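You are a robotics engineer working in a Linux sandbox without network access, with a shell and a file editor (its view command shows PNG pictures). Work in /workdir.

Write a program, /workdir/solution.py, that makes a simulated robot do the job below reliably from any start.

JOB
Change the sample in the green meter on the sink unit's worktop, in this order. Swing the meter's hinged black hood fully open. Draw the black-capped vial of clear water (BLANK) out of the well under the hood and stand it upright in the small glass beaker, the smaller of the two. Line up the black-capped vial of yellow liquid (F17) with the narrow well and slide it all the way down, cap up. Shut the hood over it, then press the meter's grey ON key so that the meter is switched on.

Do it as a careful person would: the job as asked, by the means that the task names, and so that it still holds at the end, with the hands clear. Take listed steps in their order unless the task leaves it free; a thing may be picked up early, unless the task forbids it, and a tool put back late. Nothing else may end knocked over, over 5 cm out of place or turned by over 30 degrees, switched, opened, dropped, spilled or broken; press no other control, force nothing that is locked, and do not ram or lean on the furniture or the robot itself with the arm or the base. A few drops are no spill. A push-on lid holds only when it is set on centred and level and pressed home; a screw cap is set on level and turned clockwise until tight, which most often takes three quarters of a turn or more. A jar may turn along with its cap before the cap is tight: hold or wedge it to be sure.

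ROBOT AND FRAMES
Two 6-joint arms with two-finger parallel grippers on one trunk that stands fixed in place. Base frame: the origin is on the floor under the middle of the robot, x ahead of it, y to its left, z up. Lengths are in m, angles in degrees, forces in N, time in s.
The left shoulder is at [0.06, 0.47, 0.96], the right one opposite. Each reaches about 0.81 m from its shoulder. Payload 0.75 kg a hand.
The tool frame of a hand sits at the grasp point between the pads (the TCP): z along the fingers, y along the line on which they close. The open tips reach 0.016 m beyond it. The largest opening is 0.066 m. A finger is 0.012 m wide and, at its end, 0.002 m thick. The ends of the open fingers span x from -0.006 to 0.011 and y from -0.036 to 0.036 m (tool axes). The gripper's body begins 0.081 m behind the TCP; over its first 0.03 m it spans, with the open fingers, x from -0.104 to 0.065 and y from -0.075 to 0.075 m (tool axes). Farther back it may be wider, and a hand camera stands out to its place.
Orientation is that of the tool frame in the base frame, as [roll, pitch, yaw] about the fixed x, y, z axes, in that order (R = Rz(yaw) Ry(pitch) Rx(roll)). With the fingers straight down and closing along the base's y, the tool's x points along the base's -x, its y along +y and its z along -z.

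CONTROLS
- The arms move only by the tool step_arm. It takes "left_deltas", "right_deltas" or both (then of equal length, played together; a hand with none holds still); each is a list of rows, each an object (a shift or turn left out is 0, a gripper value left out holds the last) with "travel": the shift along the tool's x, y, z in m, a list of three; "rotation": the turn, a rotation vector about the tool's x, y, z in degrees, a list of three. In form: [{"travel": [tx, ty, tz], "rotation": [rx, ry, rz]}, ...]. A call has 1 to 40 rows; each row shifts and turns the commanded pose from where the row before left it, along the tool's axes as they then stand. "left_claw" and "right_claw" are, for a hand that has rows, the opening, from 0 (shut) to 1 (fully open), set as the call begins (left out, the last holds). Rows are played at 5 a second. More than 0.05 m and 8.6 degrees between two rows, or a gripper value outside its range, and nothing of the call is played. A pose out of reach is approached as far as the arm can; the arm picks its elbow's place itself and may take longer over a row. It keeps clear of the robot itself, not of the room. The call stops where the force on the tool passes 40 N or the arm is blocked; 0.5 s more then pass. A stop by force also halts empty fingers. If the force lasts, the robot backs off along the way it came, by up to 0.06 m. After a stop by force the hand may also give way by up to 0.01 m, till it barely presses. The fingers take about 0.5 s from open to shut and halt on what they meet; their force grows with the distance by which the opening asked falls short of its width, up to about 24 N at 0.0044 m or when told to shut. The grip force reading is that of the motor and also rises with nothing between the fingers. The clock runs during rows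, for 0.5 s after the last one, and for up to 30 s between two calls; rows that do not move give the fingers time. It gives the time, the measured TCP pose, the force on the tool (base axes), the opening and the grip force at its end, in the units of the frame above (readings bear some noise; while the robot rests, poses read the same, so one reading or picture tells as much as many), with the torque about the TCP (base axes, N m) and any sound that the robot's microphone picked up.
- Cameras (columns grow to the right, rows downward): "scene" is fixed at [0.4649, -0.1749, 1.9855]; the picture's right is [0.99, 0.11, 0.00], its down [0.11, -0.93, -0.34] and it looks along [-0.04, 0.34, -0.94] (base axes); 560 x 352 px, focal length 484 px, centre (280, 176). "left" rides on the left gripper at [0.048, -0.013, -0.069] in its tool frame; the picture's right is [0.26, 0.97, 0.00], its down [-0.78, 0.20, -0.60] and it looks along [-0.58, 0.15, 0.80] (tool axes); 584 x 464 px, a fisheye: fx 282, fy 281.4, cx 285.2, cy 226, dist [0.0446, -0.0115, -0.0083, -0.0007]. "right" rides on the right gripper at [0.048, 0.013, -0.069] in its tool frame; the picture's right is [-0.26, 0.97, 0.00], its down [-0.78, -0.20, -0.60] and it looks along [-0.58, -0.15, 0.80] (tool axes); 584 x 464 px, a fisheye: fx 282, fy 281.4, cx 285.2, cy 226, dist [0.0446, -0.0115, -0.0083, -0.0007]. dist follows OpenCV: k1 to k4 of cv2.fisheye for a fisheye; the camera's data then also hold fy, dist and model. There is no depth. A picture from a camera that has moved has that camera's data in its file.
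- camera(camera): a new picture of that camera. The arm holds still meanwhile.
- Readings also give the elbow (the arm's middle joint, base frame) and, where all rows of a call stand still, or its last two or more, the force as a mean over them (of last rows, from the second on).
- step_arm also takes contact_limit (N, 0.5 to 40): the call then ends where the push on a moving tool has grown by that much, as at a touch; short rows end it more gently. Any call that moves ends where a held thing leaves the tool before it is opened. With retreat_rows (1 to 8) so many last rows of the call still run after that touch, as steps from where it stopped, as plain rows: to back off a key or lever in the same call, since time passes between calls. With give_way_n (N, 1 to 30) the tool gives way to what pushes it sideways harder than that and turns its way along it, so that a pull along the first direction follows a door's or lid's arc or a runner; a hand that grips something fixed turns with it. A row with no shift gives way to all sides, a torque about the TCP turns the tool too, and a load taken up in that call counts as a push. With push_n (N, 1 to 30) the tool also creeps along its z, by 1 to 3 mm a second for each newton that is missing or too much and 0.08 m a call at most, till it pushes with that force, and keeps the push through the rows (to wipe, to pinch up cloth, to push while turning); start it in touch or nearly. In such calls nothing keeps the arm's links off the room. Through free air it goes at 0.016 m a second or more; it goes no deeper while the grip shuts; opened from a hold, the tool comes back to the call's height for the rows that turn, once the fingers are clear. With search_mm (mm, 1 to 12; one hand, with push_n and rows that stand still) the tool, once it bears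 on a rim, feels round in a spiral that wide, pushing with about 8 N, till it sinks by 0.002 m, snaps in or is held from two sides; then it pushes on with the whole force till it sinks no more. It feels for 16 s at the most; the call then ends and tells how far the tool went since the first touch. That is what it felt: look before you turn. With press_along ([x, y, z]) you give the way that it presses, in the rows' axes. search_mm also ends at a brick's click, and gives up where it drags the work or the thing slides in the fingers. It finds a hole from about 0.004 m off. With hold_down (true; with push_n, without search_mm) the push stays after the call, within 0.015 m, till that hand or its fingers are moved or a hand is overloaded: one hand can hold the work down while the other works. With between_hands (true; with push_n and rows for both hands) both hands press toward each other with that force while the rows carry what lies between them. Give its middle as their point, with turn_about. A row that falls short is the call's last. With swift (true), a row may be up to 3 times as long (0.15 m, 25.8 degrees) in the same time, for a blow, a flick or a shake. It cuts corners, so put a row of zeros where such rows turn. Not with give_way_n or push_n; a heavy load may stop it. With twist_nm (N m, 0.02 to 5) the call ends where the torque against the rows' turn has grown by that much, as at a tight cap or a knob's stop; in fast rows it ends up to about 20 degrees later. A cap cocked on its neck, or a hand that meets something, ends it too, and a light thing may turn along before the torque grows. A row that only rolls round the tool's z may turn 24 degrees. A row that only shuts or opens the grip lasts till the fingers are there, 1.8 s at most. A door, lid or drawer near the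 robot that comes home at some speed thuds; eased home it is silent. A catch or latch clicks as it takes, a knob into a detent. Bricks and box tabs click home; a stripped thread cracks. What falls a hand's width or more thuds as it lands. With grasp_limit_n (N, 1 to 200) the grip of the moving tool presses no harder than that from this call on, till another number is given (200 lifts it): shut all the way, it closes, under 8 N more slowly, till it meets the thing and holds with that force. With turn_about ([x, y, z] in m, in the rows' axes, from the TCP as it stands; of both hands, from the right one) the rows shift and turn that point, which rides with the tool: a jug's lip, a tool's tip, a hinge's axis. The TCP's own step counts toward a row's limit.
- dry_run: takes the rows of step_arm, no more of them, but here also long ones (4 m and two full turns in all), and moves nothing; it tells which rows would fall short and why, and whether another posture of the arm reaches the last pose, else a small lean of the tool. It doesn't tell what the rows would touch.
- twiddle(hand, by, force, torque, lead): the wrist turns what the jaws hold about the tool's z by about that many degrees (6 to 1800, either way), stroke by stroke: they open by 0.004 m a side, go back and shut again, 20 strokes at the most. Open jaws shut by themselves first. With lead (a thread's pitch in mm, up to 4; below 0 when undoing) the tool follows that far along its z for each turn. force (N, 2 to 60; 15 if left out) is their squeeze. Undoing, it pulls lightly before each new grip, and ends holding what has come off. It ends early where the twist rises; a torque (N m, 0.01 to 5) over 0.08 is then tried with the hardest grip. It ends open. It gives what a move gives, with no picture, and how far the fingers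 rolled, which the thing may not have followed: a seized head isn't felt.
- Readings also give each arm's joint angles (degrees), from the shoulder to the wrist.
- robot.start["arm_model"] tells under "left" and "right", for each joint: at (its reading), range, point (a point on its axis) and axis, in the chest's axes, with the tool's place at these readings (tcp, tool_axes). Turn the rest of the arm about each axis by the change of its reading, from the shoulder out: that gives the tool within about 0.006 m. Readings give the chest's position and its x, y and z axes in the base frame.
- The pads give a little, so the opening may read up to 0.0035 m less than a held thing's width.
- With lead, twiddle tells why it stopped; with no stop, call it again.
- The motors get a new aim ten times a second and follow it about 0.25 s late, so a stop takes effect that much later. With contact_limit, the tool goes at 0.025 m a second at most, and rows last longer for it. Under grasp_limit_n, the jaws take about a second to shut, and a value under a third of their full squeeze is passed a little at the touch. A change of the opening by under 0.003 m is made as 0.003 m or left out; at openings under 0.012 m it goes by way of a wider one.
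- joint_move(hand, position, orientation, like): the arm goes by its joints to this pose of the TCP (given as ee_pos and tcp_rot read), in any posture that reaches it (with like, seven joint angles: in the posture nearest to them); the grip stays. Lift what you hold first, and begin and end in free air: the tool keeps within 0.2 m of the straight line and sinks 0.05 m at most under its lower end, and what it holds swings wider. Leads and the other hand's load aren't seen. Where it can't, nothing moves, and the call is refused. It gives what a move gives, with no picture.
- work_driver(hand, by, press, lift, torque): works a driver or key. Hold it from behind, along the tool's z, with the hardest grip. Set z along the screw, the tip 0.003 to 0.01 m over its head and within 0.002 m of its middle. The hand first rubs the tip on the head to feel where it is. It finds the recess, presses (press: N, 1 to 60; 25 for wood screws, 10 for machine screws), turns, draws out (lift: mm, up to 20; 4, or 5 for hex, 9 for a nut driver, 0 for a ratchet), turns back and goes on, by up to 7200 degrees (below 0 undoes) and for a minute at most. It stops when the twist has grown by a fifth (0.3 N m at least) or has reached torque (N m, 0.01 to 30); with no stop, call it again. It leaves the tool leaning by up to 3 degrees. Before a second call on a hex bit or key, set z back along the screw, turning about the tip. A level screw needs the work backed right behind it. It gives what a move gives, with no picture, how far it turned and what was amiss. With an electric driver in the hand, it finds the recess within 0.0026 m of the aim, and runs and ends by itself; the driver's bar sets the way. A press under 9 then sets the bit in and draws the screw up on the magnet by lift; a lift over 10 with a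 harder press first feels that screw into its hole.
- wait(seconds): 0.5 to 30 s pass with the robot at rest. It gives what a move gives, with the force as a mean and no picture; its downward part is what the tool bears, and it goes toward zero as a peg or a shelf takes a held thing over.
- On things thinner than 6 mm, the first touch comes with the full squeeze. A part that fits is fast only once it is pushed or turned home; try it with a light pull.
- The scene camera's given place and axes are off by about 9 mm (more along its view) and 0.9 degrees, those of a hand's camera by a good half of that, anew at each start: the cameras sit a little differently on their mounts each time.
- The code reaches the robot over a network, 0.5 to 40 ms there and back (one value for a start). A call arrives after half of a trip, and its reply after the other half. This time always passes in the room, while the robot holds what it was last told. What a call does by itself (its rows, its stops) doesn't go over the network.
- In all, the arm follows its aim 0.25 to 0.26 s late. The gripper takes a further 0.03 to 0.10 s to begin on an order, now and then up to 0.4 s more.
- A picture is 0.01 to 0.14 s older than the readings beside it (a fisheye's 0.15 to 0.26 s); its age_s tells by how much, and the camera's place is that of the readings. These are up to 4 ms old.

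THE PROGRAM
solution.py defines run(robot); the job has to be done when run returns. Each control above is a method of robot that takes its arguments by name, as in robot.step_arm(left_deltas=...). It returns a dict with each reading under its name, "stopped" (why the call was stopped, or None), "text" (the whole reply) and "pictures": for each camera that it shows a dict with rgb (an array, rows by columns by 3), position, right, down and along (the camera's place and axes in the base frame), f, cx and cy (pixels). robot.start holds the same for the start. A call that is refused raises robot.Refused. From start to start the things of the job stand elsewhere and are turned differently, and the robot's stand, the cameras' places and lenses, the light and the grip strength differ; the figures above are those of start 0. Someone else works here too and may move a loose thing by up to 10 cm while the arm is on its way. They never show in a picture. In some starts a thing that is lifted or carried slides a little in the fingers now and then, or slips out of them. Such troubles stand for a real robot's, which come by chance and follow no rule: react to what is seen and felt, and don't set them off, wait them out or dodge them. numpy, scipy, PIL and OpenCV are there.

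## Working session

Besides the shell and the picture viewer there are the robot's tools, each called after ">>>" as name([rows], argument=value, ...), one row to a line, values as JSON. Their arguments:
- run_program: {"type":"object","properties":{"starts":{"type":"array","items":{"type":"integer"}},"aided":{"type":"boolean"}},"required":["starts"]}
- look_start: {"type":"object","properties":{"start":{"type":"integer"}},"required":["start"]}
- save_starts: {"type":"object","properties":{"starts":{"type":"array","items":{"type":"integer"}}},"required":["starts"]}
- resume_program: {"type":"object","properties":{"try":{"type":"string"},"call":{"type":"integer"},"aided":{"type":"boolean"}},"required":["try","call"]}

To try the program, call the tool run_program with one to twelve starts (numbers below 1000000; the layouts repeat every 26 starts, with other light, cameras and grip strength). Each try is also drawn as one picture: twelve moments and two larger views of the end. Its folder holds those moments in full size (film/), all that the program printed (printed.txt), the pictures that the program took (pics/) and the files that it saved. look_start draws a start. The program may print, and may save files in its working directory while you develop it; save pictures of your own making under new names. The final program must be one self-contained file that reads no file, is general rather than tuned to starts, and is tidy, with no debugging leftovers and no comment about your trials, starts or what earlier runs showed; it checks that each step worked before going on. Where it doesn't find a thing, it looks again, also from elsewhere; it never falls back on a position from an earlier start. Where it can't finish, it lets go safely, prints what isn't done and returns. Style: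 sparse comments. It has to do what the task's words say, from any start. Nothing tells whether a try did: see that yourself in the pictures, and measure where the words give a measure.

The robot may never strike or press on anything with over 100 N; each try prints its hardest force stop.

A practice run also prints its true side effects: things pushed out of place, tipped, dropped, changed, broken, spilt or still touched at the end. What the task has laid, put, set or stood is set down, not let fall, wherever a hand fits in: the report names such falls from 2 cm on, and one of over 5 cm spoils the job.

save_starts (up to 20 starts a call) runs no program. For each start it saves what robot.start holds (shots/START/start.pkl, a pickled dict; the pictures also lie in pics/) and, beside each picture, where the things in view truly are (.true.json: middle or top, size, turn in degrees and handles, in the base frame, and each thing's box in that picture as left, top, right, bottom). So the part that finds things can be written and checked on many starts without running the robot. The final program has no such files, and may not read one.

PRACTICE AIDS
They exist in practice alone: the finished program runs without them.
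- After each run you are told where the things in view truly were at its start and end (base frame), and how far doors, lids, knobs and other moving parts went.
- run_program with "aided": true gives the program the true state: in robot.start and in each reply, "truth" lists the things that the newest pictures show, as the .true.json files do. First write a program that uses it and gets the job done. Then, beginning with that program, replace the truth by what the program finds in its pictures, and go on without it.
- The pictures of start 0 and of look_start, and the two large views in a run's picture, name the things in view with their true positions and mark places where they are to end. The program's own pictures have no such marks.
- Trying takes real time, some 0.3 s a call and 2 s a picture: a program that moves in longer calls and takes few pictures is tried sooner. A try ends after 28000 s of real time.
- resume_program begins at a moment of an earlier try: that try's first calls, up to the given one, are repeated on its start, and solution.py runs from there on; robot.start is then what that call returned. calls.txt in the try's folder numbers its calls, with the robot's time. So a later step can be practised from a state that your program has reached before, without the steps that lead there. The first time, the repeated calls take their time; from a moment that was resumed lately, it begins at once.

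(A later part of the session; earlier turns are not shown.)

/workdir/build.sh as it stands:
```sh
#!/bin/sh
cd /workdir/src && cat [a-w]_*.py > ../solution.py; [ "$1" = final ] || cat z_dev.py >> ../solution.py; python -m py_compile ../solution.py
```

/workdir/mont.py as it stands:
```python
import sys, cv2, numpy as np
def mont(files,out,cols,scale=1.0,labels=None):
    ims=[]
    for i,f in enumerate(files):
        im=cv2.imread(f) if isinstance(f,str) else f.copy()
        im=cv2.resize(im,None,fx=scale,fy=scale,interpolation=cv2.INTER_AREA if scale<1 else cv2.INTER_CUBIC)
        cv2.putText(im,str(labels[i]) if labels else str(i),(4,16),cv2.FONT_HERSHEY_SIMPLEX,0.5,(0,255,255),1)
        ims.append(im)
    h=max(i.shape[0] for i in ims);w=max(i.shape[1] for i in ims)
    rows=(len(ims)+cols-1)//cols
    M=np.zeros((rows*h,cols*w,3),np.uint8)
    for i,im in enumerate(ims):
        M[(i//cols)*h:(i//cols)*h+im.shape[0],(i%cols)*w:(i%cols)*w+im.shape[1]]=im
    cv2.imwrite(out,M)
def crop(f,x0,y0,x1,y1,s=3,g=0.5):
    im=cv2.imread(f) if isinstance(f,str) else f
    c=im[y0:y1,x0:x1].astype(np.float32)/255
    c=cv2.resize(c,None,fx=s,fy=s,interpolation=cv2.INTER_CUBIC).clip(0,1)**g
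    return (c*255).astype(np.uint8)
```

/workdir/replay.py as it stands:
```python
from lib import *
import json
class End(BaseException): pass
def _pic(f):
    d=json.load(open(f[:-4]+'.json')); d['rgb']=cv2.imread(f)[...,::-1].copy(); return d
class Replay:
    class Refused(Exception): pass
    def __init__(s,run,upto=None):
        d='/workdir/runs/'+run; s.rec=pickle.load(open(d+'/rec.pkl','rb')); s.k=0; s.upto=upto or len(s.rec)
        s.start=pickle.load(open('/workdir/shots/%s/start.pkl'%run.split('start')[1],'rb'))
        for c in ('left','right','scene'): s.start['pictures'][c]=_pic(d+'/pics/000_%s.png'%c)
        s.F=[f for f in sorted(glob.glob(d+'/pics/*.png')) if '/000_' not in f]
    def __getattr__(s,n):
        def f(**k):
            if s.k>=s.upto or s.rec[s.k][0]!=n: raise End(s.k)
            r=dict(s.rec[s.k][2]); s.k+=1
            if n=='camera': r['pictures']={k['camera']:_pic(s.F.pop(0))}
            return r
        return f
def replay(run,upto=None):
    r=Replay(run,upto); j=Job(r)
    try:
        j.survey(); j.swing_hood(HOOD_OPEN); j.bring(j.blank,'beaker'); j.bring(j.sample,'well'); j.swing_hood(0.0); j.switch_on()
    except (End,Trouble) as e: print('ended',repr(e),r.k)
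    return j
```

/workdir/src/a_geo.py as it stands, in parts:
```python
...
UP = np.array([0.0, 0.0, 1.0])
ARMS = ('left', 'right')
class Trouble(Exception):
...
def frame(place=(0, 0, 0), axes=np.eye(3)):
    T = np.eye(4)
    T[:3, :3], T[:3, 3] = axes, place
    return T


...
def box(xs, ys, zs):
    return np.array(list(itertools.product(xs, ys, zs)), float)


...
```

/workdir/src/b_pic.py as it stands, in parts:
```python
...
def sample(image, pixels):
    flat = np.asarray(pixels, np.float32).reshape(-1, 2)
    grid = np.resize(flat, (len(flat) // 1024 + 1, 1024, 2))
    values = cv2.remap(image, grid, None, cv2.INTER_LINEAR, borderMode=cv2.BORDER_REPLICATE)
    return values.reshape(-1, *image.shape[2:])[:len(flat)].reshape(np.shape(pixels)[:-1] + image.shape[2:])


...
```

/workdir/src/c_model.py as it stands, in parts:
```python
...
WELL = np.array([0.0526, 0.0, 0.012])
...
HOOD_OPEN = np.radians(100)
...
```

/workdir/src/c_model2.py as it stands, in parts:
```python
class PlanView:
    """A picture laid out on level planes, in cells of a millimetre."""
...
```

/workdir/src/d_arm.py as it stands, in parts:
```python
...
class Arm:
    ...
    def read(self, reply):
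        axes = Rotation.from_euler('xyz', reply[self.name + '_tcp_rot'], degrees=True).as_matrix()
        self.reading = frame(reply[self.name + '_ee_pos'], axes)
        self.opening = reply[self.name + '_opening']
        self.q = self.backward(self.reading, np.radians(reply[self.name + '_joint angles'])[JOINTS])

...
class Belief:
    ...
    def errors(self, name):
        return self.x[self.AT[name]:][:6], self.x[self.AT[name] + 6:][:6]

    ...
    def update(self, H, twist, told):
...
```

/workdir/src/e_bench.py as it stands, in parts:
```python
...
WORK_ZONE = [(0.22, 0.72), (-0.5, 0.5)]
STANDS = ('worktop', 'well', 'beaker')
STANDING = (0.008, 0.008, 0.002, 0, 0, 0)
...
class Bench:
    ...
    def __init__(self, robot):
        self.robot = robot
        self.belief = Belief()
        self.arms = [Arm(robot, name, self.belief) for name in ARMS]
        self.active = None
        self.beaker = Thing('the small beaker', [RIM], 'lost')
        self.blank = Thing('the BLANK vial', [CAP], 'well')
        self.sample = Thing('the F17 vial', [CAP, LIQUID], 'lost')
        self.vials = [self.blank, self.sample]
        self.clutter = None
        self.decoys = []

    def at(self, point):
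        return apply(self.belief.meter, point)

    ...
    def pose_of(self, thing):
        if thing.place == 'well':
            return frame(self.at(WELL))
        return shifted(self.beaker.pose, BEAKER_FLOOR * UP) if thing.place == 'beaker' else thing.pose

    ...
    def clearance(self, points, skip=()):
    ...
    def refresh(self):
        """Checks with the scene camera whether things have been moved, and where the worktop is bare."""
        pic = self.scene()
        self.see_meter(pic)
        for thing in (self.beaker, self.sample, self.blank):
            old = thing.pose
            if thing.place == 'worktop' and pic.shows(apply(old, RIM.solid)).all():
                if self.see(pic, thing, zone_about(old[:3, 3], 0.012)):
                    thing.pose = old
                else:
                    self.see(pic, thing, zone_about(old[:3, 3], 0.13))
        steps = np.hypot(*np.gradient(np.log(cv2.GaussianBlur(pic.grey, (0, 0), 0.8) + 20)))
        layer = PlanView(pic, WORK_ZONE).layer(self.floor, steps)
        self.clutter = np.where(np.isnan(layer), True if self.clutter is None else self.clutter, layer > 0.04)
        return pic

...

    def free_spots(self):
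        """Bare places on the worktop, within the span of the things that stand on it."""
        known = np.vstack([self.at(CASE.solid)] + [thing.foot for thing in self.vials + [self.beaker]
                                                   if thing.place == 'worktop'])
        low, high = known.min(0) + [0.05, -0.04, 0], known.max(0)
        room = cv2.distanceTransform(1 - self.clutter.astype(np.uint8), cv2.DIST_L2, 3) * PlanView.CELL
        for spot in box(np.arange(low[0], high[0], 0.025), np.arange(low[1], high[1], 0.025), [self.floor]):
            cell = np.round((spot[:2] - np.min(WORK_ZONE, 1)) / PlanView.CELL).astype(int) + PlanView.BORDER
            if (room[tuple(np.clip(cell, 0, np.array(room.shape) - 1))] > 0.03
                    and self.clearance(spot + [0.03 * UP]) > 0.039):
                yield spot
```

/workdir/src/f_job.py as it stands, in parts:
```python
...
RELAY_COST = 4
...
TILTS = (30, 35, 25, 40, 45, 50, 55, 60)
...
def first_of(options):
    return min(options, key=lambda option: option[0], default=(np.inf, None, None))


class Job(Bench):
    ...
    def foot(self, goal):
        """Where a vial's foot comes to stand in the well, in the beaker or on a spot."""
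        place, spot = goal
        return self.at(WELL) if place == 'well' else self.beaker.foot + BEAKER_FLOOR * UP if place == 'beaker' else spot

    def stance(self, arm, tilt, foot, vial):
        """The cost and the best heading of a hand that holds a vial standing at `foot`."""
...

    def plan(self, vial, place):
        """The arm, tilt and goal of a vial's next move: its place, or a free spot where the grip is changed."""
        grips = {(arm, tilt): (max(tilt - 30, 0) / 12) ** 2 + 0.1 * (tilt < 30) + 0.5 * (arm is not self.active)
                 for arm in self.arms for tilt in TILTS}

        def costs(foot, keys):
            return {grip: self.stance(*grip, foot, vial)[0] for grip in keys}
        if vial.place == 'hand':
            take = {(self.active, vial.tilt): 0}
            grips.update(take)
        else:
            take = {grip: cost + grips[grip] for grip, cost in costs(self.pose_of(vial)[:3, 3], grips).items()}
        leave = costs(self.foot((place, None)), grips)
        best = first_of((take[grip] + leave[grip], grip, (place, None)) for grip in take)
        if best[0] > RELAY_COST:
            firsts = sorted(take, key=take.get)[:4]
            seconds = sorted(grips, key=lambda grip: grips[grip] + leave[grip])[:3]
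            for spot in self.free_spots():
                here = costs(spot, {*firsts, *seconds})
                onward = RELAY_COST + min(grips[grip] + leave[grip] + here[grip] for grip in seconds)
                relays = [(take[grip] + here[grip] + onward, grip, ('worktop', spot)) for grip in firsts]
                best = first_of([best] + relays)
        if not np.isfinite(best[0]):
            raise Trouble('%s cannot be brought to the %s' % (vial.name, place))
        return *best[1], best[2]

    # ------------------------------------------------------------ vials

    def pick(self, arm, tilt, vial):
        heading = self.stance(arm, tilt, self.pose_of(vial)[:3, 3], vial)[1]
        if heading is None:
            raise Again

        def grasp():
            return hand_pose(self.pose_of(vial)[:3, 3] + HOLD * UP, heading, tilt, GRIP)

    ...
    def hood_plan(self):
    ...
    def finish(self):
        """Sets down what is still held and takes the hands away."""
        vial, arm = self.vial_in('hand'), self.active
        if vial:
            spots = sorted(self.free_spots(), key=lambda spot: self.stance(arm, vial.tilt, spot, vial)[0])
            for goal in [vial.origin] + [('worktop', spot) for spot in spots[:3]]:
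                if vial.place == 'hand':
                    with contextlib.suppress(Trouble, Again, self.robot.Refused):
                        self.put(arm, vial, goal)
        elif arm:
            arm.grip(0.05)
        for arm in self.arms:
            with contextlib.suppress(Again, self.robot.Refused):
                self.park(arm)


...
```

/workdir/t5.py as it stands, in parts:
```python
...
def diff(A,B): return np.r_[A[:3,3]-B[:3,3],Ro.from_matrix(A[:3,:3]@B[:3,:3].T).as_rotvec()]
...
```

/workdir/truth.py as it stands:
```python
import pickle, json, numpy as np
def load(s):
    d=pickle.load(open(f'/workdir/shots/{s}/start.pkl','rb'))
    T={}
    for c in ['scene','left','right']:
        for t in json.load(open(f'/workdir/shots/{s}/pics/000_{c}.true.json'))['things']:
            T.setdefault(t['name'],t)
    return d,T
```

View /workdir/v/a.png

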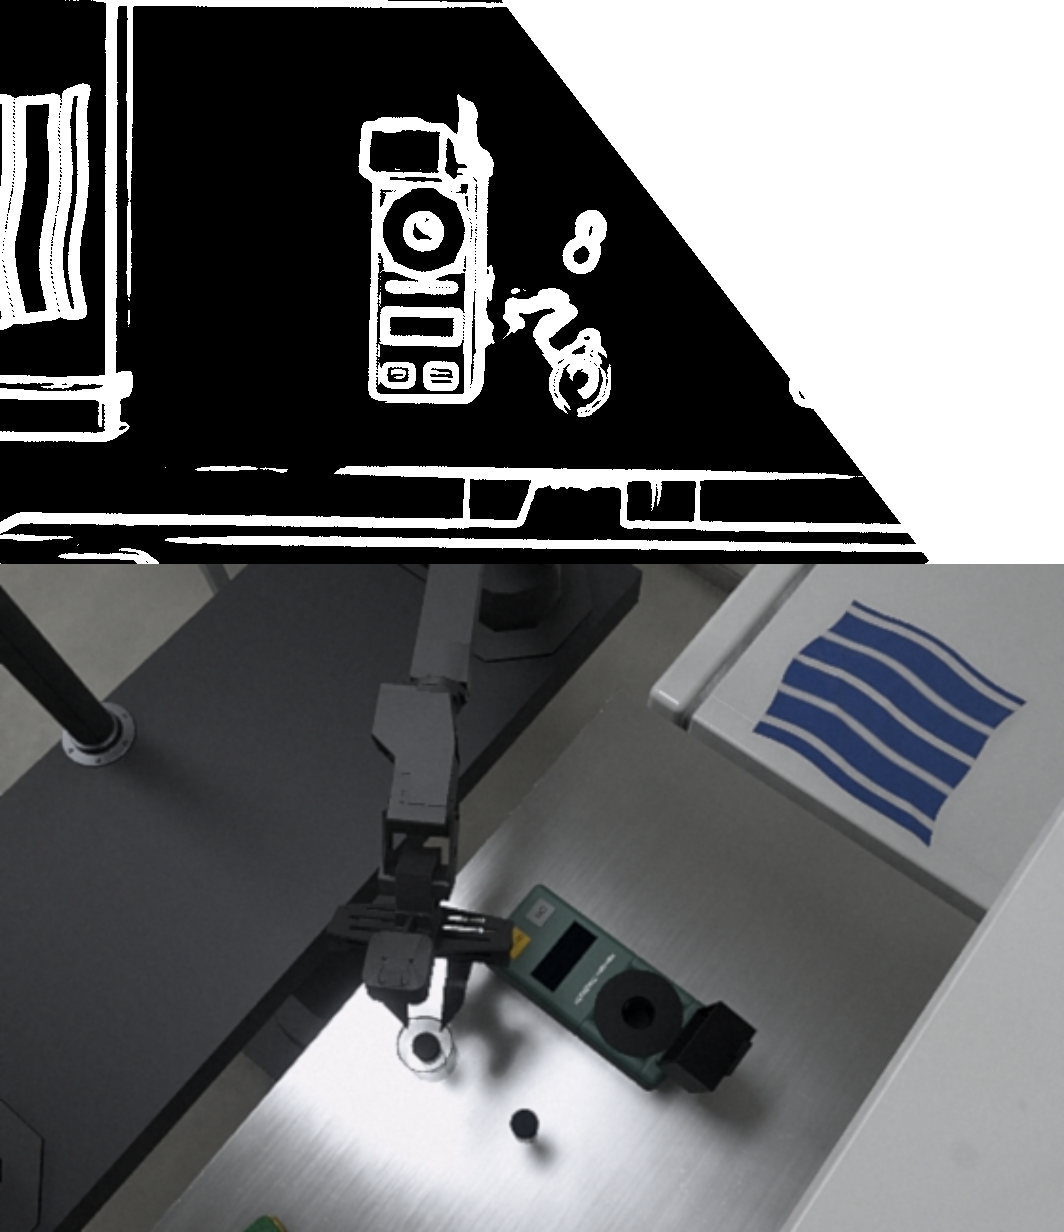

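```bash
cd /workdir && python - <<'E'
def rep(f,a,b):
    s=open('src/'+f).read(); assert s.count(a)==1,(f,a,s.count(a)); open('src/'+f,'w').write(s.replace(a,b))
rep('e_bench.py',"        self.clutter = None\n","        self.clutter = NEVER_BARE\n")
rep('e_bench.py',"STANDS = (","NEVER_BARE = 50\nSTANDS = (")
rep('e_bench.py',"""        self.clutter = np.where(np.isnan(layer), True if self.clutter is None else self.clutter, layer > 0.04)
""","""        # How many pictures in a row have shown edges there: a passing shadow weighs less than a thing.
        self.clutter = np.where(layer < 0.04, 0, self.clutter + np.isfinite(layer))
""")
rep('e_bench.py',"""        \"\"\"Bare places on the worktop, within the span of the things that stand on it.\"\"\"
""","""        \"\"\"Places on the worktop within the span of the things that stand on it, each with its clutter.\"\"\"
""")
rep('e_bench.py',"""        room = cv2.distanceTransform(1 - self.clutter.astype(np.uint8), cv2.DIST_L2, 3) * PlanView.CELL
        for spot in box(np.arange(low[0], high[0], 0.025), np.arange(low[1], high[1], 0.025), [self.floor]):
            cell = np.round((spot[:2] - np.min(WORK_ZONE, 1)) / PlanView.CELL).astype(int) + PlanView.BORDER
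            if (room[tuple(np.clip(cell, 0, np.array(room.shape) - 1))] > 0.03
                    and self.clearance(spot + [0.03 * UP]) > 0.039):
                yield spot
""","""        nearby = cv2.dilate(self.clutter.astype(np.float32), cv2.getStructuringElement(cv2.MORPH_ELLIPSE, (55, 55)))
        for spot in box(np.arange(low[0], high[0], 0.025), np.arange(low[1], high[1], 0.025), [self.floor]):
            cell = np.round((spot[:2] - np.min(WORK_ZONE, 1)) / PlanView.CELL) + PlanView.BORDER
            clutter = sample(nearby, [cell[::-1]])[0]
            if clutter < NEVER_BARE and self.clearance(spot + [0.03 * UP]) > 0.039:
                yield spot, clutter
""")
rep('f_job.py',"""            for spot in self.free_spots():
                here = costs(spot, {*firsts, *seconds})
                onward = RELAY_COST + min(grips[grip] + leave[grip] + here[grip] for grip in seconds)
""","""            for spot, clutter in self.free_spots():
                here = costs(spot, {*firsts, *seconds})
                onward = RELAY_COST + 2 * clutter + min(grips[grip] + leave[grip] + here[grip] for grip in seconds)
""")
rep('f_job.py',"""            spots = sorted(self.free_spots(), key=lambda spot: self.stance(arm, vial.tilt, spot, vial)[0])
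            for goal in [vial.origin] + [('worktop', spot) for spot in spots[:3]]:
""","""            spots = sorted(self.free_spots(), key=lambda free: self.stance(arm, vial.tilt, free[0], vial)[0] + free[1])
            for goal in [vial.origin] + [('worktop', spot) for spot, _ in spots[:3]]:
""")
E
cat > t24.py <<'E'
from replay import *
j=replay('029_start198642')
v=j.sample
for s,c in j.free_spots(): print(s[:2]*1000,c,[round(min(j.stance(a,t,s,v)[0] for t in TILTS),1) for a in j.arms])
print(j.plan(v,'well'))
E
python t24.py; for d in runs/02[0789]*; do grep -h "track True.* dq" $d/notes.txt | tail -1 | sed 's/.*dq \[\(.*\)\] rest.*/\1/'; done > /tmp/dq.txt; python -c "
import numpy as np; d=np.loadtxt('/tmp/dq.txt'); print(d.shape,d.mean(0),d.std(0),abs(d).max(0))"
```

```text
ended End(63) 63
[436.75 -94.18] 0.0 [inf, np.float64(1.5)]
[436.75   5.82] 1.0 [np.float64(0.0), np.float64(3.2)]
[461.75 -94.18] 0.0 [inf, 0.0]
[461.75   5.82] 1.0 [np.float64(0.1), np.float64(4.4)]
[486.75   5.82] 1.0 [np.float64(0.1), np.float64(4.3)]
[511.75   5.82] 0.0 [np.float64(0.7), np.float64(3.2)]
[536.75   5.82] 0.0 [np.float64(2.1), np.float64(1.7)]
[561.75 -19.18] 0.0 [np.float64(3.8), np.float64(0.5)]
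[561.75   5.82] 0.0 [np.float64(3.6), np.float64(1.2)]
(<lib.Arm object at 0x7f30774a5d10>, 35, ('worktop', array([0.44, 0.01, 0.91])))
(31, 6) [ 0.01870968 -0.1383871   0.06064516 -0.25516129 -0.20419355  0.17225806] [0.69369391 0.23824759 0.43626668 1.74556003 1.34923341 2.10797825] [1.6  0.67 0.96 3.98 2.86 4.28]
```

```bash
cd /workdir && python - <<'E'
s=open('src/f_job.py').read()
a=s.index("    def plan(self, vial, place):"); b=s.index("    # ------------------------------------------------------------ vials\n")
s=s[:a]+'''    def plan(self, vial, place):
        """The arm, tilt and goal of a vial's next move: its place, or a free spot where the grip is changed."""
        grips = {(arm, tilt): (max(tilt - 30, 0) / 12) ** 2 + 0.1 * (tilt < 30) + 0.5 * (arm is not self.active)
                 for arm in self.arms for tilt in TILTS}

        def cheapest(costs, foot, bound):
            choice = np.inf, None
            for grip in sorted(costs, key=costs.get):
                if costs[grip] < min(choice[0], bound):
                    choice = first_of([choice, (costs[grip] + self.stance(*grip, foot, vial)[0], grip)])
            return choice

        def costs_at(foot):
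            return {grip: cost + self.stance(*grip, foot, vial)[0] for grip, cost in grips.items()}
        if vial.place == 'hand':
            take = {(self.active, vial.tilt): 0}
            grips.update(take)
        else:
            take = costs_at(self.pose_of(vial)[:3, 3])
        target = self.foot((place, None))
        best = *cheapest(take, target, np.inf), (place, None)
        if best[0] > RELAY_COST:
            leave = costs_at(target)
            for spot, clutter in self.free_spots():
                extra = RELAY_COST + 2 * clutter
                extra += cheapest(leave, spot, best[0] - extra - min(take.values()))[0]
                cost, grip = cheapest(take, spot, best[0] - extra)
                best = first_of([best, (cost + extra, grip, ('worktop', spot))])
        if not np.isfinite(best[0]):
            raise Trouble('%s cannot be brought to the %s' % (vial.name, place))
        return *best[1], best[2]

'''+s[b:]
open('src/f_job.py','w').write(s)
E
python t24.py | tail -1; python t11.py $(seq 0 25)
```

```text
(<lib.Arm object at 0x7f91900a5d10>, 35, ('worktop', array([0.44, 0.01, 0.91])))
0 err [-0.1  -1.69] [-0.03 -0.43] left 30 beaker | left 40 well | t 1.8 0.5
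1 err [ 0.45 -1.03] [-0.67 -0.17] left 30 beaker | left 30 well | t 1.8 0.4
2 err [ 0.43 -1.  ] [-0.73 -0.98] left 40 beaker | right 35 worktop [ 0.46 -0.02]| left 45 well | t 1.9 1.7
3 err [1.   1.02] [-0.37 -0.09] left 45 beaker | right 35 worktop [ 0.41 -0.  ]| left 35 well | t 1.6 2.0
4 err [-0.56 -1.01] [-0.41 -0.63] left 30 beaker | left 35 well | t 1.6 0.5
5 err [ 0.55 -0.51] [ 0.68 -1.23] left 45 beaker | right 30 worktop [ 0.42 -0.04]| left 40 well | t 1.1 2.1
6 err [-1.32  2.2 ] [-1.55 -0.18] left 45 worktop [ 0.46 -0.02]| right 35 beaker | right 45 worktop [0.46 0.  ]| left 40 well | t 1.6 4.5
7 err [-2.66  1.51] [-0.95 -0.36] left 45 beaker | right 30 worktop [ 0.39 -0.05]| left 40 well | t 1.4 2.0
8 err [ 1.28 -1.82] [ 0.47 -0.44] left 35 beaker | left 40 well | t 1.7 0.5
9 err [-1.09 -1.29] [ 0.75 -1.17] left 45 beaker | left 40 well | t 1.7 1.0
10 err [ 1.57 -0.99] [ 0.37 -1.25] left 35 beaker | left 45 well | t 1.7 0.4
11 err [1.64 1.18] [1.29 0.37] left 35 worktop [0.41 0.  ]| right 35 beaker | left 50 well | t 1.6 2.9
12 err [ 3.09 -0.11] [2.29 0.23] right 35 beaker | right 30 well | t 1.4 0.4
13 err [ 0.31 -0.72] [0.2  0.08] left 30 beaker | left 25 well | t 1.5 0.7
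14 err [-0.2  -2.16] [-0.91 -0.35] left 30 beaker | left 30 well | t 1.6 0.6
15 err [ 4.76 -4.13] [ 1.65 -1.84] left 35 worktop [ 0.41 -0.01]| right 35 beaker | left 35 well | t 1.5 1.7
16 err [ 0.59 -3.11] [ 0.48 -2.45] left 30 worktop [0.41 0.04]| right 50 beaker | left 45 well | t 1.4 2.1
17 err [-1.97 -1.84] [ 0.04 -2.51] left 35 beaker | left 40 well | t 1.7 0.5
18 err [-1.52 -1.23] [ 0.37 -1.59] left 30 beaker | left 35 well | t 1.7 0.4
19 err [-0.16 -0.49] [-0.65 -0.68] left 35 beaker | left 30 well | t 1.5 0.7
20 err [ 2.92 -2.59] [ 2.27 -0.13] left 40 beaker | left 35 well | t 1.5 0.7
21 err [-0.89  0.31] [-0.77 -1.14] left 35 worktop [ 0.41 -0.01]| right 35 beaker | right 40 worktop [ 0.41 -0.01]| left 35 well | t 1.6 2.2
22 err [ 0.66 -1.62] [0.24 0.86] left 35 beaker | left 45 well | t 1.4 0.5
23 err [ 2.42 -2.89] [ 0.51 -1.09] left 30 worktop [ 0.33 -0.01]| right 30 beaker | left 35 well | t 1.7 2.8
24 err [ 1.18 -2.08] [ 0.91 -0.27] left 30 beaker | left 35 well | t 1.5 0.6
25 err [ 0.56 -0.74] [-0.85 -1.32] left 35 beaker | left 30 well | t 1.7 0.5src:1192: RuntimeWarning: invalid value encountered in scalar subtract
src:1192: RuntimeWarning: invalid value encountered in scalar subtract
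```

```bash
cd /workdir && python - <<'E'
def rep(f,a,b):
    s=open('src/'+f).read(); assert s.count(a)==1,(f,a,s.count(a)); open('src/'+f,'w').write(s.replace(a,b))
rep('f_job.py',"""                 for arm in self.arms for tilt in TILTS}

        def cheapest(costs, foot, bound):
""","""                 for arm in self.arms for tilt in TILTS}
        best = np.inf, None, None

        def cheapest(costs, foot, spent):
""")
rep('f_job.py',"if costs[grip] < min(choice[0], bound):","if costs[grip] < choice[0] and spent + costs[grip] < best[0]:")
rep('f_job.py',"cheapest(take, target, np.inf)","cheapest(take, target, 0)")
rep('f_job.py',"cheapest(leave, spot, best[0] - extra - min(take.values()))[0]","cheapest(leave, spot, extra + min(take.values()))[0]")
rep('f_job.py',"cheapest(take, spot, best[0] - extra)","cheapest(take, spot, extra)")
E
cat > t25.py <<'E'
from lib import *
from truth import load
# planner Monte Carlo: argv: seed, n, moved thing (none|beaker|sample|meter)
seed,n,what=int(sys.argv[1]),int(sys.argv[2]),sys.argv[3]
rng=np.random.default_rng(seed)
class R:
    def camera(s,camera): return {'pictures':s.start['pictures']}
for s in (map(int,sys.argv[4:]) if sys.argv[4:] else range(26)):
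    d,T=load(s); r=R(); r.start=d; j=Job(r)
    for a in j.arms: a.solids=lambda: []
    j.refresh(); cl=j.clutter.copy(); m0=np.array(T['meter power key']['centre'][:2])+[0.0825,-0.02]; e=j.belief.x[:2]-m0
    out=[]
    for k in range(n):
        m=m0+e+rng.normal(0,0.002,2); b=T['small beaker']['centre'][:2]+e+rng.normal(0,0.002,2); v=m+[0.033,-0.15]
        j.clutter=cl if what=='none' else np.zeros_like(cl)
        for _ in range(100):
            if what=='none': break
            a=rng.uniform(0,6.283); dv=rng.uniform(0.04,0.1)*np.array([np.cos(a),np.sin(a)])
            mm,bb,vv=m+dv*(what=='meter'),b+dv*(what=='beaker'),v+dv*(what=='sample')
            dist=lambda p: np.linalg.norm(np.maximum(np.abs(p-mm)-[0.1074,0.0478],0))
            if dist(bb)>0.045 and dist(vv)>0.03 and np.linalg.norm(bb-vv)>0.055 and min(bb[0]-0.03,vv[0]-0.02,mm[0]-0.11)>0.25: m,b,v=mm,bb,vv; break
        j.belief.x[:4]=*m,0.91,rng.normal(0,0.015); j.belief.hood=0
        for nme in ARMS: j.belief.errors(nme)[0][:]=np.radians(rng.normal(0,[0.8,0.3,0.5,2,1.5,2.3]))
        j.beaker.pose=frame([*b,0.91]); j.sample.pose=frame([*v,0.91]); j.blank.place='well'; j.sample.place=j.beaker.place='worktop'; j.active=None
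        txt=''
        try:
            j.active,g=j.hood_plan(); j.belief.hood=HOOD_OPEN
            for vial,place in ((j.blank,'beaker'),(j.sample,'well')):
                for _ in range(5):
                    arm,tilt,goal=j.plan(vial,place); txt+=arm.name[0]
                    vial.place,vial.pose=goal[0],frame(j.foot(goal)); j.active=arm
                    if vial.place==place: break
                else: raise Trouble('loop')
                txt+='.'
        except Trouble as ex: txt+='FAIL(%s m%s b%s v%s)'%(str(ex)[4:9],m,b,v)
        out.append(txt)
    print(s,*out,flush=True)
E
(OMP_NUM_THREADS=1 timeout 560 python t25.py 1 10 none $(seq 0 2 25) > /tmp/a.txt 2>&1 & OMP_NUM_THREADS=1 timeout 560 python t25.py 2 10 none $(seq 1 2 25) > /tmp/b.txt 2>&1; wait); cat /tmp/a.txt /tmp/b.txt
```

```text
0 l.l. l.l. l.l. l.l. l.l. l.l. l.l. l.l. l.l. l.l.
2 l.rl. l.rl. l.rl. l.rl. l.rl. l.rl. l.l. l.rl. l.FAIL(F17 v m[0.49 0.09] b[ 0.4  -0.06] v[ 0.52 -0.06]) l.rl.
4 l.l. l.l. l.l. l.l. l.l. l.l. l.l. l.l. l.l. l.l.
6 lr.rl. lr.rl. lr.rl. lr.rl. lr.rl. lr.rl. lr.rl. lr.rl. lr.rl. lr.rl.
8 l.l. l.l. l.l. l.l. l.l. l.l. l.l. l.l. l.l. l.l.
10 l.l. l.l. l.l. l.l. l.l. l.l. l.l. l.l. l.l. l.l.
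12 r.r. r.r. r.r. r.r. r.r. r.r. r.r. r.r. r.r. r.r.
14 l.l. l.l. l.l. l.l. l.l. l.l. l.l. l.l. l.l. l.l.
16 lr.l. lr.l. lr.l. lr.l. lr.l. lr.l. lr.l. lr.l. lr.l. lr.l.
18 l.l. l.l. l.l. l.l. l.l. l.l. l.l. l.l. l.l. l.l.
20 l.l. l.l. l.l. l.l. l.l. l.l. l.l. l.l. l.l. l.l.
22 l.l. l.l. l.l. l.l. l.l. l.l. l.l. l.l. l.l. l.l.
24 l.l. l.l. l.l. l.l. l.l. l.l. l.l. l.l. l.l. l.l.
1 l.l. l.l. l.l. l.l. l.l. l.l. l.l. l.l. l.l. l.l.
3 l.rl. l.rl. l.rl. l.rl. l.rl. l.rl. l.rl. l.rl. l.rl. l.rl.
5 l.rl. l.rl. l.rl. l.rl. l.rl. l.rl. l.rl. l.rl. l.rl. l.rl.
7 l.rl. l.rl. l.rl. l.rl. l.rl. l.rl. l.rl. l.rl. l.rl. l.rl.
9 l.l. l.l. l.l. l.l. l.l. l.l. l.l. l.l. l.l. l.l.
11 lr.l. lr.l. lr.l. lr.l. lr.l. lr.l. lr.l. lr.l. lr.l. lr.l.
13 l.l. l.l. l.l. l.l. l.l. l.l. l.l. l.l. l.l. l.l.
15 lr.l. lr.l. lr.l. lr.l. lr.l. lr.l. lr.l. lr.l. lr.l. lr.l.
17 l.l. l.l. l.l. l.l. l.l. l.l. l.l. l.l. l.l. l.l.
19 l.l. l.l. l.l. l.l. l.l. l.l. l.l. l.l. l.l. l.l.
21 lr.l. lr.l. lr.l. lr.l. lr.l. lr.l. lr.l. lr.l. lr.l. lr.l.
23 lr.l. lr.l. lr.l. lr.l. lr.l. lr.l. lr.l. lr.l. lr.l. lr.l.
25 l.l. l.l. l.l. l.l. l.l. l.l. l.l. l.l. l.l. l.l.
```

```bash
cd /workdir && cat > t26.py <<'E'
from lib import *
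from truth import load
class R:
    def camera(s,camera): return {'pictures':s.start['pictures']}
s=int(sys.argv[1]); off=np.array(list(map(float,sys.argv[2:4])))
d,T=load(s); r=R(); r.start=d; j=Job(r)
a=j.arms[0]; print(np.linalg.norm(np.diff(a.points,axis=0),axis=1), np.linalg.norm(a.tool[:3,3]-a.points[-2]))
m=np.array(T['meter power key']['centre'][:2])+[0.0825,-0.02]+off; b=T['small beaker']['centre'][:2]+off; v=m+[0.033,-0.15]
j.belief.x[:4]=*m,0.91,0; j.belief.hood=HOOD_OPEN; j.belief.placed=True
j.beaker.pose=frame([*b,0.91]); j.sample.pose=frame([*v,0.91]); j.blank.place='beaker'; j.sample.place=j.beaker.place='worktop'
V=j.sample; print(m,b,v)
take=[(a,t) for a in j.arms for t in TILTS if np.isfinite(j.stance(a,t,V.foot,V)[0])]
leave=[(a,t) for a in j.arms for t in TILTS if np.isfinite(j.stance(a,t,j.at(WELL),V)[0])]
print([(a.name[0],t) for a,t in take],[(a.name[0],t) for a,t in leave])
ys=np.arange(0.2,-0.2,-0.0125)
print('     ',' '.join('%4d'%(y*1000) for y in ys))
for x in np.arange(0.6,0.27,-0.0125):
    row=[]
    for y in ys:
        p=np.array([x,y,0.91])
        if j.clearance(p+[0.03*UP],[V])<0.033: row.append('   #'); continue
        c1=min(j.stance(*g,p,V)[0] for g in take[::2]); c2=min(j.stance(*g,p,V)[0] for g in leave[::2])
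        row.append('%4.0f'%(c1+c2) if np.isfinite(c1+c2) else '   t' if np.isfinite(c1) else '   l' if np.isfinite(c2) else '   .')
    print('%.3f'%x,' '.join(row))
E
python t26.py 2 0.02 -0.005
```

```text
[0.05 0.31 0.2  0.1  0.1 ] 0.1998154398438719
[0.49 0.09] [ 0.4  -0.06] [ 0.52 -0.06]
[('r', 35), ('r', 40), ('r', 45), ('r', 50), ('r', 55), ('r', 60)] [('l', 35), ('l', 40), ('l', 45), ('l', 50), ('l', 55), ('l', 60)]
       200  187  175  162  149  137  124  112   99   87   74   62   49   37   24   12    0  -12  -25  -37  -50  -62  -75  -87 -100 -112 -125 -137 -150 -162 -175 -187
0.600    l    l    l    #    #    #    #    #    #    #    #    #    #    #    #    #    .    .    t    t    t    t    t    t    t    t    t    t    t    t    t    t
0.588    l    l    l    #    #    #    #    #    #    #    #    #    #    #    #    #    .    t    t    t    t    t    t    t    t    t    t    t    t    t    t    t
0.575    l    l    l    #    #    #    #    #    #    #    #    #    #    #    #    #    t    t    t    t    t    t    t    t    t    t    t    t    t    t    t    t
0.563    l    l    l    #    #    #    #    #    #    #    #    #    #    #    #    #    t    t    t    t    t    t    t    t    t    t    t    t    t    t    t    t
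0.550    l    l    l    #    #    #    #    #    #    #    #    #    #    #    #    #    t    t    t    t    t    t    t    t    t    t    t    t    t    t    t    t
0.538    l    l    l    #    #    #    #    #    #    #    #    #    #    #    #    #    .    t    t    t    t    t    t    t    t    t    t    t    t    t    t    t
0.525    l    l    l    #    #    #    #    #    #    #    #    #    #    #    #    #    l    t    t    t    6    t    t    t    t    t    t    t    t    t    t    t
0.513    l    l    l    #    #    #    #    #    #    #    #    #    #    #    #    #    l    6    t    t    t    t    t    t    t    t    t    t    t    t    t    t
0.500    l    l    l    #    #    #    #    #    #    #    #    #    #    #    #    #    6    5    6    t    t    t    t    t    t    t    t    t    t    t    t    t
0.488    l    l    l    #    #    #    #    #    #    #    #    #    #    #    #    #    9    8    4    5    t    t    t    t    t    t    t    t    t    t    t    t
0.475    l    l    l    #    #    #    #    #    #    #    #    #    #    #    #    #    l    3    3    4    t    t    t    t    t    t    t    t    t    t    t    t
0.463    l    l    l    #    #    #    #    #    #    #    #    #    #    #    #    #    3    3    3    6    t    #    t    t    t    t    t    t    t    t    t    t
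0.450    l    l    l    #    #    #    #    #    #    #    #    #    #    #    #    #    3    3    #    #    #    #    #    #    t    t    t    t    t    t    t    t
0.438    l    l    l    #    #    #    #    #    #    #    #    #    #    #    #    #    2    #    #    #    #    #    #    #    #    t    t    t    t    t    t    t
0.425    l    l    l    #    #    #    #    #    #    #    #    #    #    #    #    #    2    #    #    #    #    #    #    #    #    #    t    t    t    t    t    t
0.413    l    l    l    #    #    #    #    #    #    #    #    #    #    #    #    #    3    #    #    #    #    #    #    #    #    #    t    t    t    t    t    t
0.400    l    l    l    #    #    #    #    #    #    #    #    #    #    #    #    #    #    #    #    #    #    #    #    #    #    #    t    t    t    t    t    t
0.388    l    l    l    #    #    #    #    #    #    #    #    #    #    #    #    #    5    #    #    #    #    #    #    #    #    #    t    t    t    t    t    t
0.375    l    l    l    #    #    #    #    #    #    #    #    #    #    #    #    #    3    #    #    #    #    #    #    #    #    #    t    t    t    t    t    t
0.363    l    l    l    #    #    #    #    #    #    #    #    #    #    #    #    1    1    3    #    #    #    #    #    #    #    4    2    2    4    t    t    t
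0.350    l    l    l    2    #    #    #    #    #    #    #    #    #    #    0    0    0    1    2    #    #    #    #    #    2    1    1    1    1    5    t    t
0.338    l    l    l    2    1    0    0    0    0    0    0    0    0    0    0    0    0    0    0    1    1    1    1    1    0    0    0    0    1    2    t    t
0.325    l    l    2    1    1    0    0    0    0    0    0    0    0    0    0    0    0    0    0    0    0    0    0    0    0    0    0    0    1    1    3    t
0.313    l    l    2    1    0    0    0    0    0    0    0    0    0    0    0    0    0    0    0    0    0    0    0    0    0    0    0    0    0    1    2    t
0.300    l    3    1    1    0    0    0    0    0    0    0    0    0    0    0    0    0    0    0    0    0    0    0    0    0    0    0    0    0    1    2    3
0.288    l    2    1    1    0    1    0    0    0    0    0    0    0    0    0    0    0    0    0    0    0    0    0    0    0    0    0    1    0    1    1    3
0.275    l    2    1    1    1    0    0    0    0    0    0    0    0    0    0    0    0    0    0    0    0    0    0    0    0    0    0    0    1    1    1    2
```

```bash
cd /workdir && python - <<'E'
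def rep(f,a,b):
    s=open('src/'+f).read(); assert s.count(a)==1,(f,a,s.count(a)); open('src/'+f,'w').write(s.replace(a,b))
s=open('src/f_job.py').read()
a=s.index("        target = self.foot((place, None))"); b=s.index("        if not np.isfinite(best[0]):\n            raise Trouble('%s cannot be")
s=s[:a]+'''        target = self.foot((place, None))
        best, leave = (*cheapest(take, target, 0), (place, None)), costs_at(target)
        for step, enough in ((0.025, RELAY_COST), (0.01, 5 * RELAY_COST)):
            for spot, clutter in self.free_spots(vial, step) if best[0] > enough else []:
                extra = RELAY_COST + 2 * clutter
                extra += cheapest(leave, spot, extra + min(take.values()))[0]
                cost, grip = cheapest(take, spot, extra)
                best = first_of([best, (cost + extra, grip, ('worktop', spot))])
'''+s[b:]
open('src/f_job.py','w').write(s)
rep('f_job.py',"""            spots = sorted(self.free_spots(), key=lambda free: self.stance(arm, vial.tilt, free[0], vial)[0] + free[1])
""","""            spots = sorted(self.free_spots(vial, 0.025),
                           key=lambda free: self.stance(arm, vial.tilt, free[0], vial)[0] + free[1])
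""")
rep('e_bench.py',"NEVER_BARE = 50\n","NEVER_BARE = 15\n")
rep('e_bench.py',"def free_spots(self):","def free_spots(self, vial, step):")
rep('e_bench.py',"""        for spot in box(np.arange(low[0], high[0], 0.025), np.arange(low[1], high[1], 0.025), [self.floor]):
            cell = np.round((spot[:2] - np.min(WORK_ZONE, 1)) / PlanView.CELL) + PlanView.BORDER
            clutter = sample(nearby, [cell[::-1]])[0]
            if clutter < NEVER_BARE and self.clearance(spot + [0.03 * UP]) > 0.039:
                yield spot, clutter
""","""        for spot in box(np.arange(low[0], high[0], step), np.arange(low[1], high[1], step), [self.floor]):
            if self.clearance(spot + [0.03 * UP], [vial]) > 0.039:
                cell = (spot[:2] - np.min(WORK_ZONE, 1)) / PlanView.CELL + PlanView.BORDER
                yield spot, sample(nearby, [cell[::-1]])[0]
""")
E
sed -n '/def free_spots/,$p' src/e_bench.py
(OMP_NUM_THREADS=1 timeout 560 python t25.py 1 30 none 2 5 3 7 > /tmp/a.txt 2>&1 & OMP_NUM_THREADS=1 timeout 560 python t25.py 2 4 beaker > /tmp/b.txt 2>&1; wait); cat /tmp/a.txt /tmp/b.txt
```

```text
    def free_spots(self, vial, step):
        """Places on the worktop within the span of the things that stand on it, each with its clutter."""
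        known = np.vstack([self.at(CASE.solid)] + [thing.foot for thing in self.vials + [self.beaker]
                                                   if thing.place == 'worktop'])
        low, high = known.min(0) + [0.05, -0.04, 0], known.max(0)
        nearby = cv2.dilate(self.clutter.astype(np.float32), cv2.getStructuringElement(cv2.MORPH_ELLIPSE, (55, 55)))
        for spot in box(np.arange(low[0], high[0], step), np.arange(low[1], high[1], step), [self.floor]):
            if self.clearance(spot + [0.03 * UP], [vial]) > 0.039:
                cell = (spot[:2] - np.min(WORK_ZONE, 1)) / PlanView.CELL + PlanView.BORDER
                yield spot, sample(nearby, [cell[::-1]])[0]


2 l.rl. l.rl. l.rl. l.rl. l.rl. l.rl. l.rl. l.rl. l.rl. l.rl. l.rl. l.rl. l.rl. l.rl. l.rl. l.rl. l.l. l.rl. l.rl. l.rl. l.rl. l.rl. l.rl. l.rl. l.rl. l.rl. l.rl. l.rl. l.rl. l.rl.
5 l.rl. l.rl. l.rl. l.rl. l.rl. l.rl. l.rl. l.rl. l.rl. l.rl. l.rl. l.rl. l.rl. l.rl. l.rl. l.rl. l.rl. l.rl. l.rl. l.rl. l.rl. l.rl. l.rl. l.rl. l.rl. l.rl. l.rl. l.rl. l.rl. l.rl.
3 l.rl. l.rl. l.rl. l.rl. l.rl. l.rl. l.rl. l.rl. l.rl. l.rl. l.rl. l.rl. l.rl. l.rl. l.rl. l.rl. l.rl. l.rl. l.rl. l.rl. l.rl. l.rl. l.rl. l.rl. l.rl. l.rl. l.rl. l.rl. l.rl. l.rl.
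7 l.rl. l.rl. l.rl. l.rl. l.rl. l.rl. l.rl. l.rl. l.rl. l.rl. l.rl. l.rl. l.rl. l.rl. l.rl. l.rl. l.rl. l.rl. l.rl. l.rl. l.rl. l.rl. l.rl. l.rl. l.rl. l.rl. l.rl. l.rl. l.rl. l.rl.
0 l.l. l.l. l.l. l.l.
1 l.l. l.l. l.l. l.l.
2 l.rl. lr.rl. l.rl. l.rl.
3 l.rl. l.rl. l.rl. lr.rl.
4 l.l. l.l. l.l. l.l.
5 l.rl. l.rl. r.rl. r.rl.
6 lr.rl. lr.rl. lr.rl. lr.rl.
7 l.rl. lr.rl. l.rl. l.rl.
8 l.l. l.l. l.l. l.l.
9 FAIL(BLANK m[0.47 0.18] b[0.64 0.05] v[0.5  0.03]) l.l. lr.l. FAIL(BLANK m[0.47 0.17] b[ 0.6 -0. ] v[0.5  0.02])
10 l.l. l.l. l.l. l.l.
11 lr.l. lr.l. lr.l. lr.l.
12 r.r. r.r. r.r. r.r.
13 l.l. l.l. l.l. l.l.
14 l.l. l.l. l.l. l.l.
15 lr.l. lr.l. lr.l. l.l.
16 lr.l. lr.l. FAIL(BLANK m[0.48 0.16] b[ 0.65 -0.03] v[0.52 0.01]) lr.l.
17 l.l. l.l. l.l. l.l.
18 l.l. l.l. l.l. l.l.
19 l.l. l.l. l.l. l.l.
20 lr.l. lr.l. l.l. l.l.
21 lr.l. lr.l. lr.l. lr.l.
22 l.l. l.l. l.l. l.l.
23 lr.l. l.l. l.l. lr.l.
24 l.l. l.l. l.l. l.l.
25 l.l. l.l. l.l. l.l.
```

```bash
cd /workdir && ./build.sh && grep -n -B3 -A6 thud runs/029_start407815/notes.txt | cut -c1-200; for d in runs/028* runs/029*; do echo $d; grep -A2 "grip (0, 6, 3)" $d/notes.txt | grep -A1 "mv . [23][0-9] " | grep -v "^--" | cut -c1-150 | tail -2; done
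```

```text
321-    mv l 3 [ 563.4   47.7 1060.1] miss [ 0.21  0.18  0.58  0.13 -0.15 -0.15] F [2.9, -5.2, 6.3] op 0.0504 
322-    grip (0, 6, 3) 0.0358 6.8
323-    mv l 29 [ 430.9   50.  1019.4] miss [-0.5  -0.    1.11  0.07 -0.08 -0.06] F [9.6, -16.4, 1.4] op 0.036 
324:      TEXT ['heard: thud']
325-    mv l 16 [ 427.1   50.  1009.3] miss [ 0.26 -0.29  3.25  0.2  -0.53 -0.11] F [-2.2, -1.1, 9.6] op 0.036 
326-    grip (0.05,) 0.0499 0.0
327-    mv l 3 [ 423.9   49.2 1022.9] miss [ 0.26 -0.33 -2.14  0.17  0.24  0.16] F [0.5, 1.9, -9.0] op 0.0499 
328-    mv l 2 [ 409.1   49.  1033.8] miss [-0.7   0.38 -2.16  0.33 -0.03 -0.12] F [9.8, -18.9, -0.1] op 0.0499 
329-  hood_plan -> (left, (0, 50, 60))
330-  > view_meter (left) {'hood': True} #123
runs/028_start268853
    mv l 29 [ 396.2  249.  1017.9] miss [-0.15 -0.41  0.83 -0.28 -0.17 -0.04] F [1.0, 2.1, 6.3] op 0.0358 
    mv l 11 [ 392.3  249.  1007.7] miss [ 0.31 -0.54  1.79  0.06 -0.02 -0.21] F [-3.1, 2.8, 8.4] op 0.0358 
runs/028_start345612
    mv l 29 [ 471.4  212.8 1019.3] miss [ 0.21 -0.31  1.   -0.17 -0.09 -0.2 ] F [13.6, -12.7, 1.4] op 0.0359 
    mv l 11 [ 467.4  212.8 1009.1] miss [ 1.68 -0.42  4.55 -0.09 -0.44 -0.25] F [3.4, -5.2, 10.8] op 0.0359 
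runs/028_start431207
    mv l 29 [ 386.3  156.6 1020.2] miss [-1.17  0.23 -1.25  0.06 -0.09  0.11] F [-3.3, 8.7, -1.1] op 0.0358 
    mv l 9 [ 382.3  156.6 1009.9] miss [ 0.97  0.26  3.36  0.02 -0.14  0.56] F [-2.0, -0.2, 7.6] op 0.0358 
runs/028_start512346
    mv l 29 [ 468.9  161.  1020. ] miss [ 0.12  0.19  1.26  0.11 -0.08 -0.19] F [9.8, -11.7, 1.0] op 0.036 
    mv l 12 [ 464.9  161.  1009.7] miss [ 0.14  0.18  1.62  0.12 -0.2   0.19] F [-2.3, 1.6, 8.7] op 0.036 
runs/028_start60231
    mv l 29 [ 474.9  251.  1018.9] miss [ 0.49 -0.53  1.61 -0.3  -0.16  0.16] F [13.4, -11.4, 2.4] op 0.0359 
      TEXT ['heard: thud']
runs/028_start777013
    mv l 30 [ 474.8   87.7 1018.1] miss [ 0.4   0.04  0.16  0.05 -0.04  0.07] F [15.0, -18.5, 0.5] op 0.036 
      TEXT ['heard: thud']
runs/028_start90517
    mv l 29 [ 469.9  114.3 1017.9] miss [ 0.58 -0.23  0.23  0.08 -0.33 -0.11] F [11.9, -16.0, 0.5] op 0.0359 
    mv l 11 [ 466.   114.2 1007.7] miss [ 1.54 -0.16  3.01 -0.04 -0.6  -0.05] F [-1.0, 4.1, 4.1] op 0.0359 
runs/028_start998877
    mv l 29 [ 475.1  196.4 1019.9] miss [-0.96  0.03 -0.63 -0.18  0.05 -0.08] F [11.1, -12.1, -0.4] op 0.0359 
    mv l 10 [ 471.2  196.4 1009.7] miss [ 0.05 -0.16  1.66  0.08 -0.06 -0.15] F [-1.0, -0.8, 10.7] op 0.0359 
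runs/029_start198642
    mv l 29 [ 599.6   97.  1062. ] miss [ 1.12  0.87  2.52  0.71 -0.04  0.35] F [-19.6, 16.9, -4.5] op 0.0355 
    mv l 16 [ 608.9   96.9 1056.3] miss [ 1.22 -1.47  3.68 -0.28 -0.37  0.18] F [2.1, -2.1, 5.6] op 0.0355 
runs/029_start331667
    mv l 29 [ 470.4  115.5 1018.9] miss [-0.82  0.15  0.78 -0.04 -0.06 -0.03] F [7.8, -10.8, -0.9] op 0.036 
    mv l 16 [ 466.5  115.5 1008.7] miss [-0.3   0.31  1.15  0.07 -0.01 -0.26] F [-2.4, 0.4, 8.2] op 0.036 
runs/029_start338829
    mv l 29 [ 388.1  154.4 1019.7] miss [ 1.25 -0.    1.38 -0.32 -0.21  0.15] F [-0.6, 4.1, 3.9] op 0.0359 
    mv l 17 [ 384.1  154.3 1009.4] miss [ 1.03  0.17  2.4  -0.35 -0.45 -0.16] F [0.8, -1.7, 8.7] op 0.0357 
runs/029_start407815
    mv l 29 [ 430.9   50.  1019.4] miss [-0.5  -0.    1.11  0.07 -0.08 -0.06] F [9.6, -16.4, 1.4] op 0.036 
      TEXT ['heard: thud']
runs/029_start412375
    mv l 29 [ 474.   252.8 1020.8] miss [-1.91 -0.33  2.36 -0.44 -0.37  0.06] F [8.4, -7.9, 3.7] op 0.0357 
    mv l 17 [ 470.1  252.8 1010.5] miss [ 0.52 -0.29  1.01  0.09 -0.32 -0.52] F [-4.4, 1.5, 6.0] op 0.0357 
runs/029_start433218
    mv l 29 [ 525.   102.5 1019.5] miss [ 0.44 -0.03  1.94 -0.1  -0.16 -0.1 ] F [14.2, -13.8, -1.3] op 0.037 
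    mv l 18 [ 521.2  102.5 1009.4] miss [ 0.04 -0.25  2.02  0.02 -0.37 -0.02] F [1.3, -2.2, 7.6] op 0.037 
runs/029_start500694
    mv r 29 [ 463.1 -119.6 1016.9] miss [ 2.03 -0.35  2.49 -0.02 -0.33 -0.09] F [11.9, 13.3, -1.1] op 0.0358 
    mv r 19 [ 459.2 -119.6 1006.7] miss [ 1.65 -0.16  2.01 -0.15 -0.62  0.23] F [4.1, 4.3, 8.1] op 0.0358 
runs/029_start557929
    mv l 29 [ 469.4   93.3 1018.5] miss [ 0.57 -0.26  1.57  0.15 -0.29 -0.21] F [12.6, -18.3, 0.6] op 0.0359 
    mv l 17 [ 465.6   93.4 1008.3] miss [ 0.94 -0.74  1.54 -0.16 -0.55 -0.15] F [3.8, -7.2, 10.4] op 0.0359 
runs/029_start814067
    mv l 29 [ 478.8   59.8 1019.9] miss [-0.44  0.21  2.34  0.01 -0.28  0.  ] F [12.8, -16.4, 0.4] op 0.0368 
    mv l 18 [ 475.    59.8 1009.8] miss [-1.52 -0.02  1.88 -0.    0.04  0.09] F [-3.8, 2.5, 6.5] op 0.037 
runs/029_start953221
    mv l 29 [ 468.6  184.5 1018.4] miss [ 0.59  0.2   4.32 -0.14 -0.29  0.08] F [7.2, -8.1, 2.8] op 0.0357 
    mv l 20 [ 464.7  184.6 1008.3] miss [ 0.1   0.25  2.49  0.23 -0.64 -0.01] F [4.9, -3.8, 9.7] op 0.0359 
```

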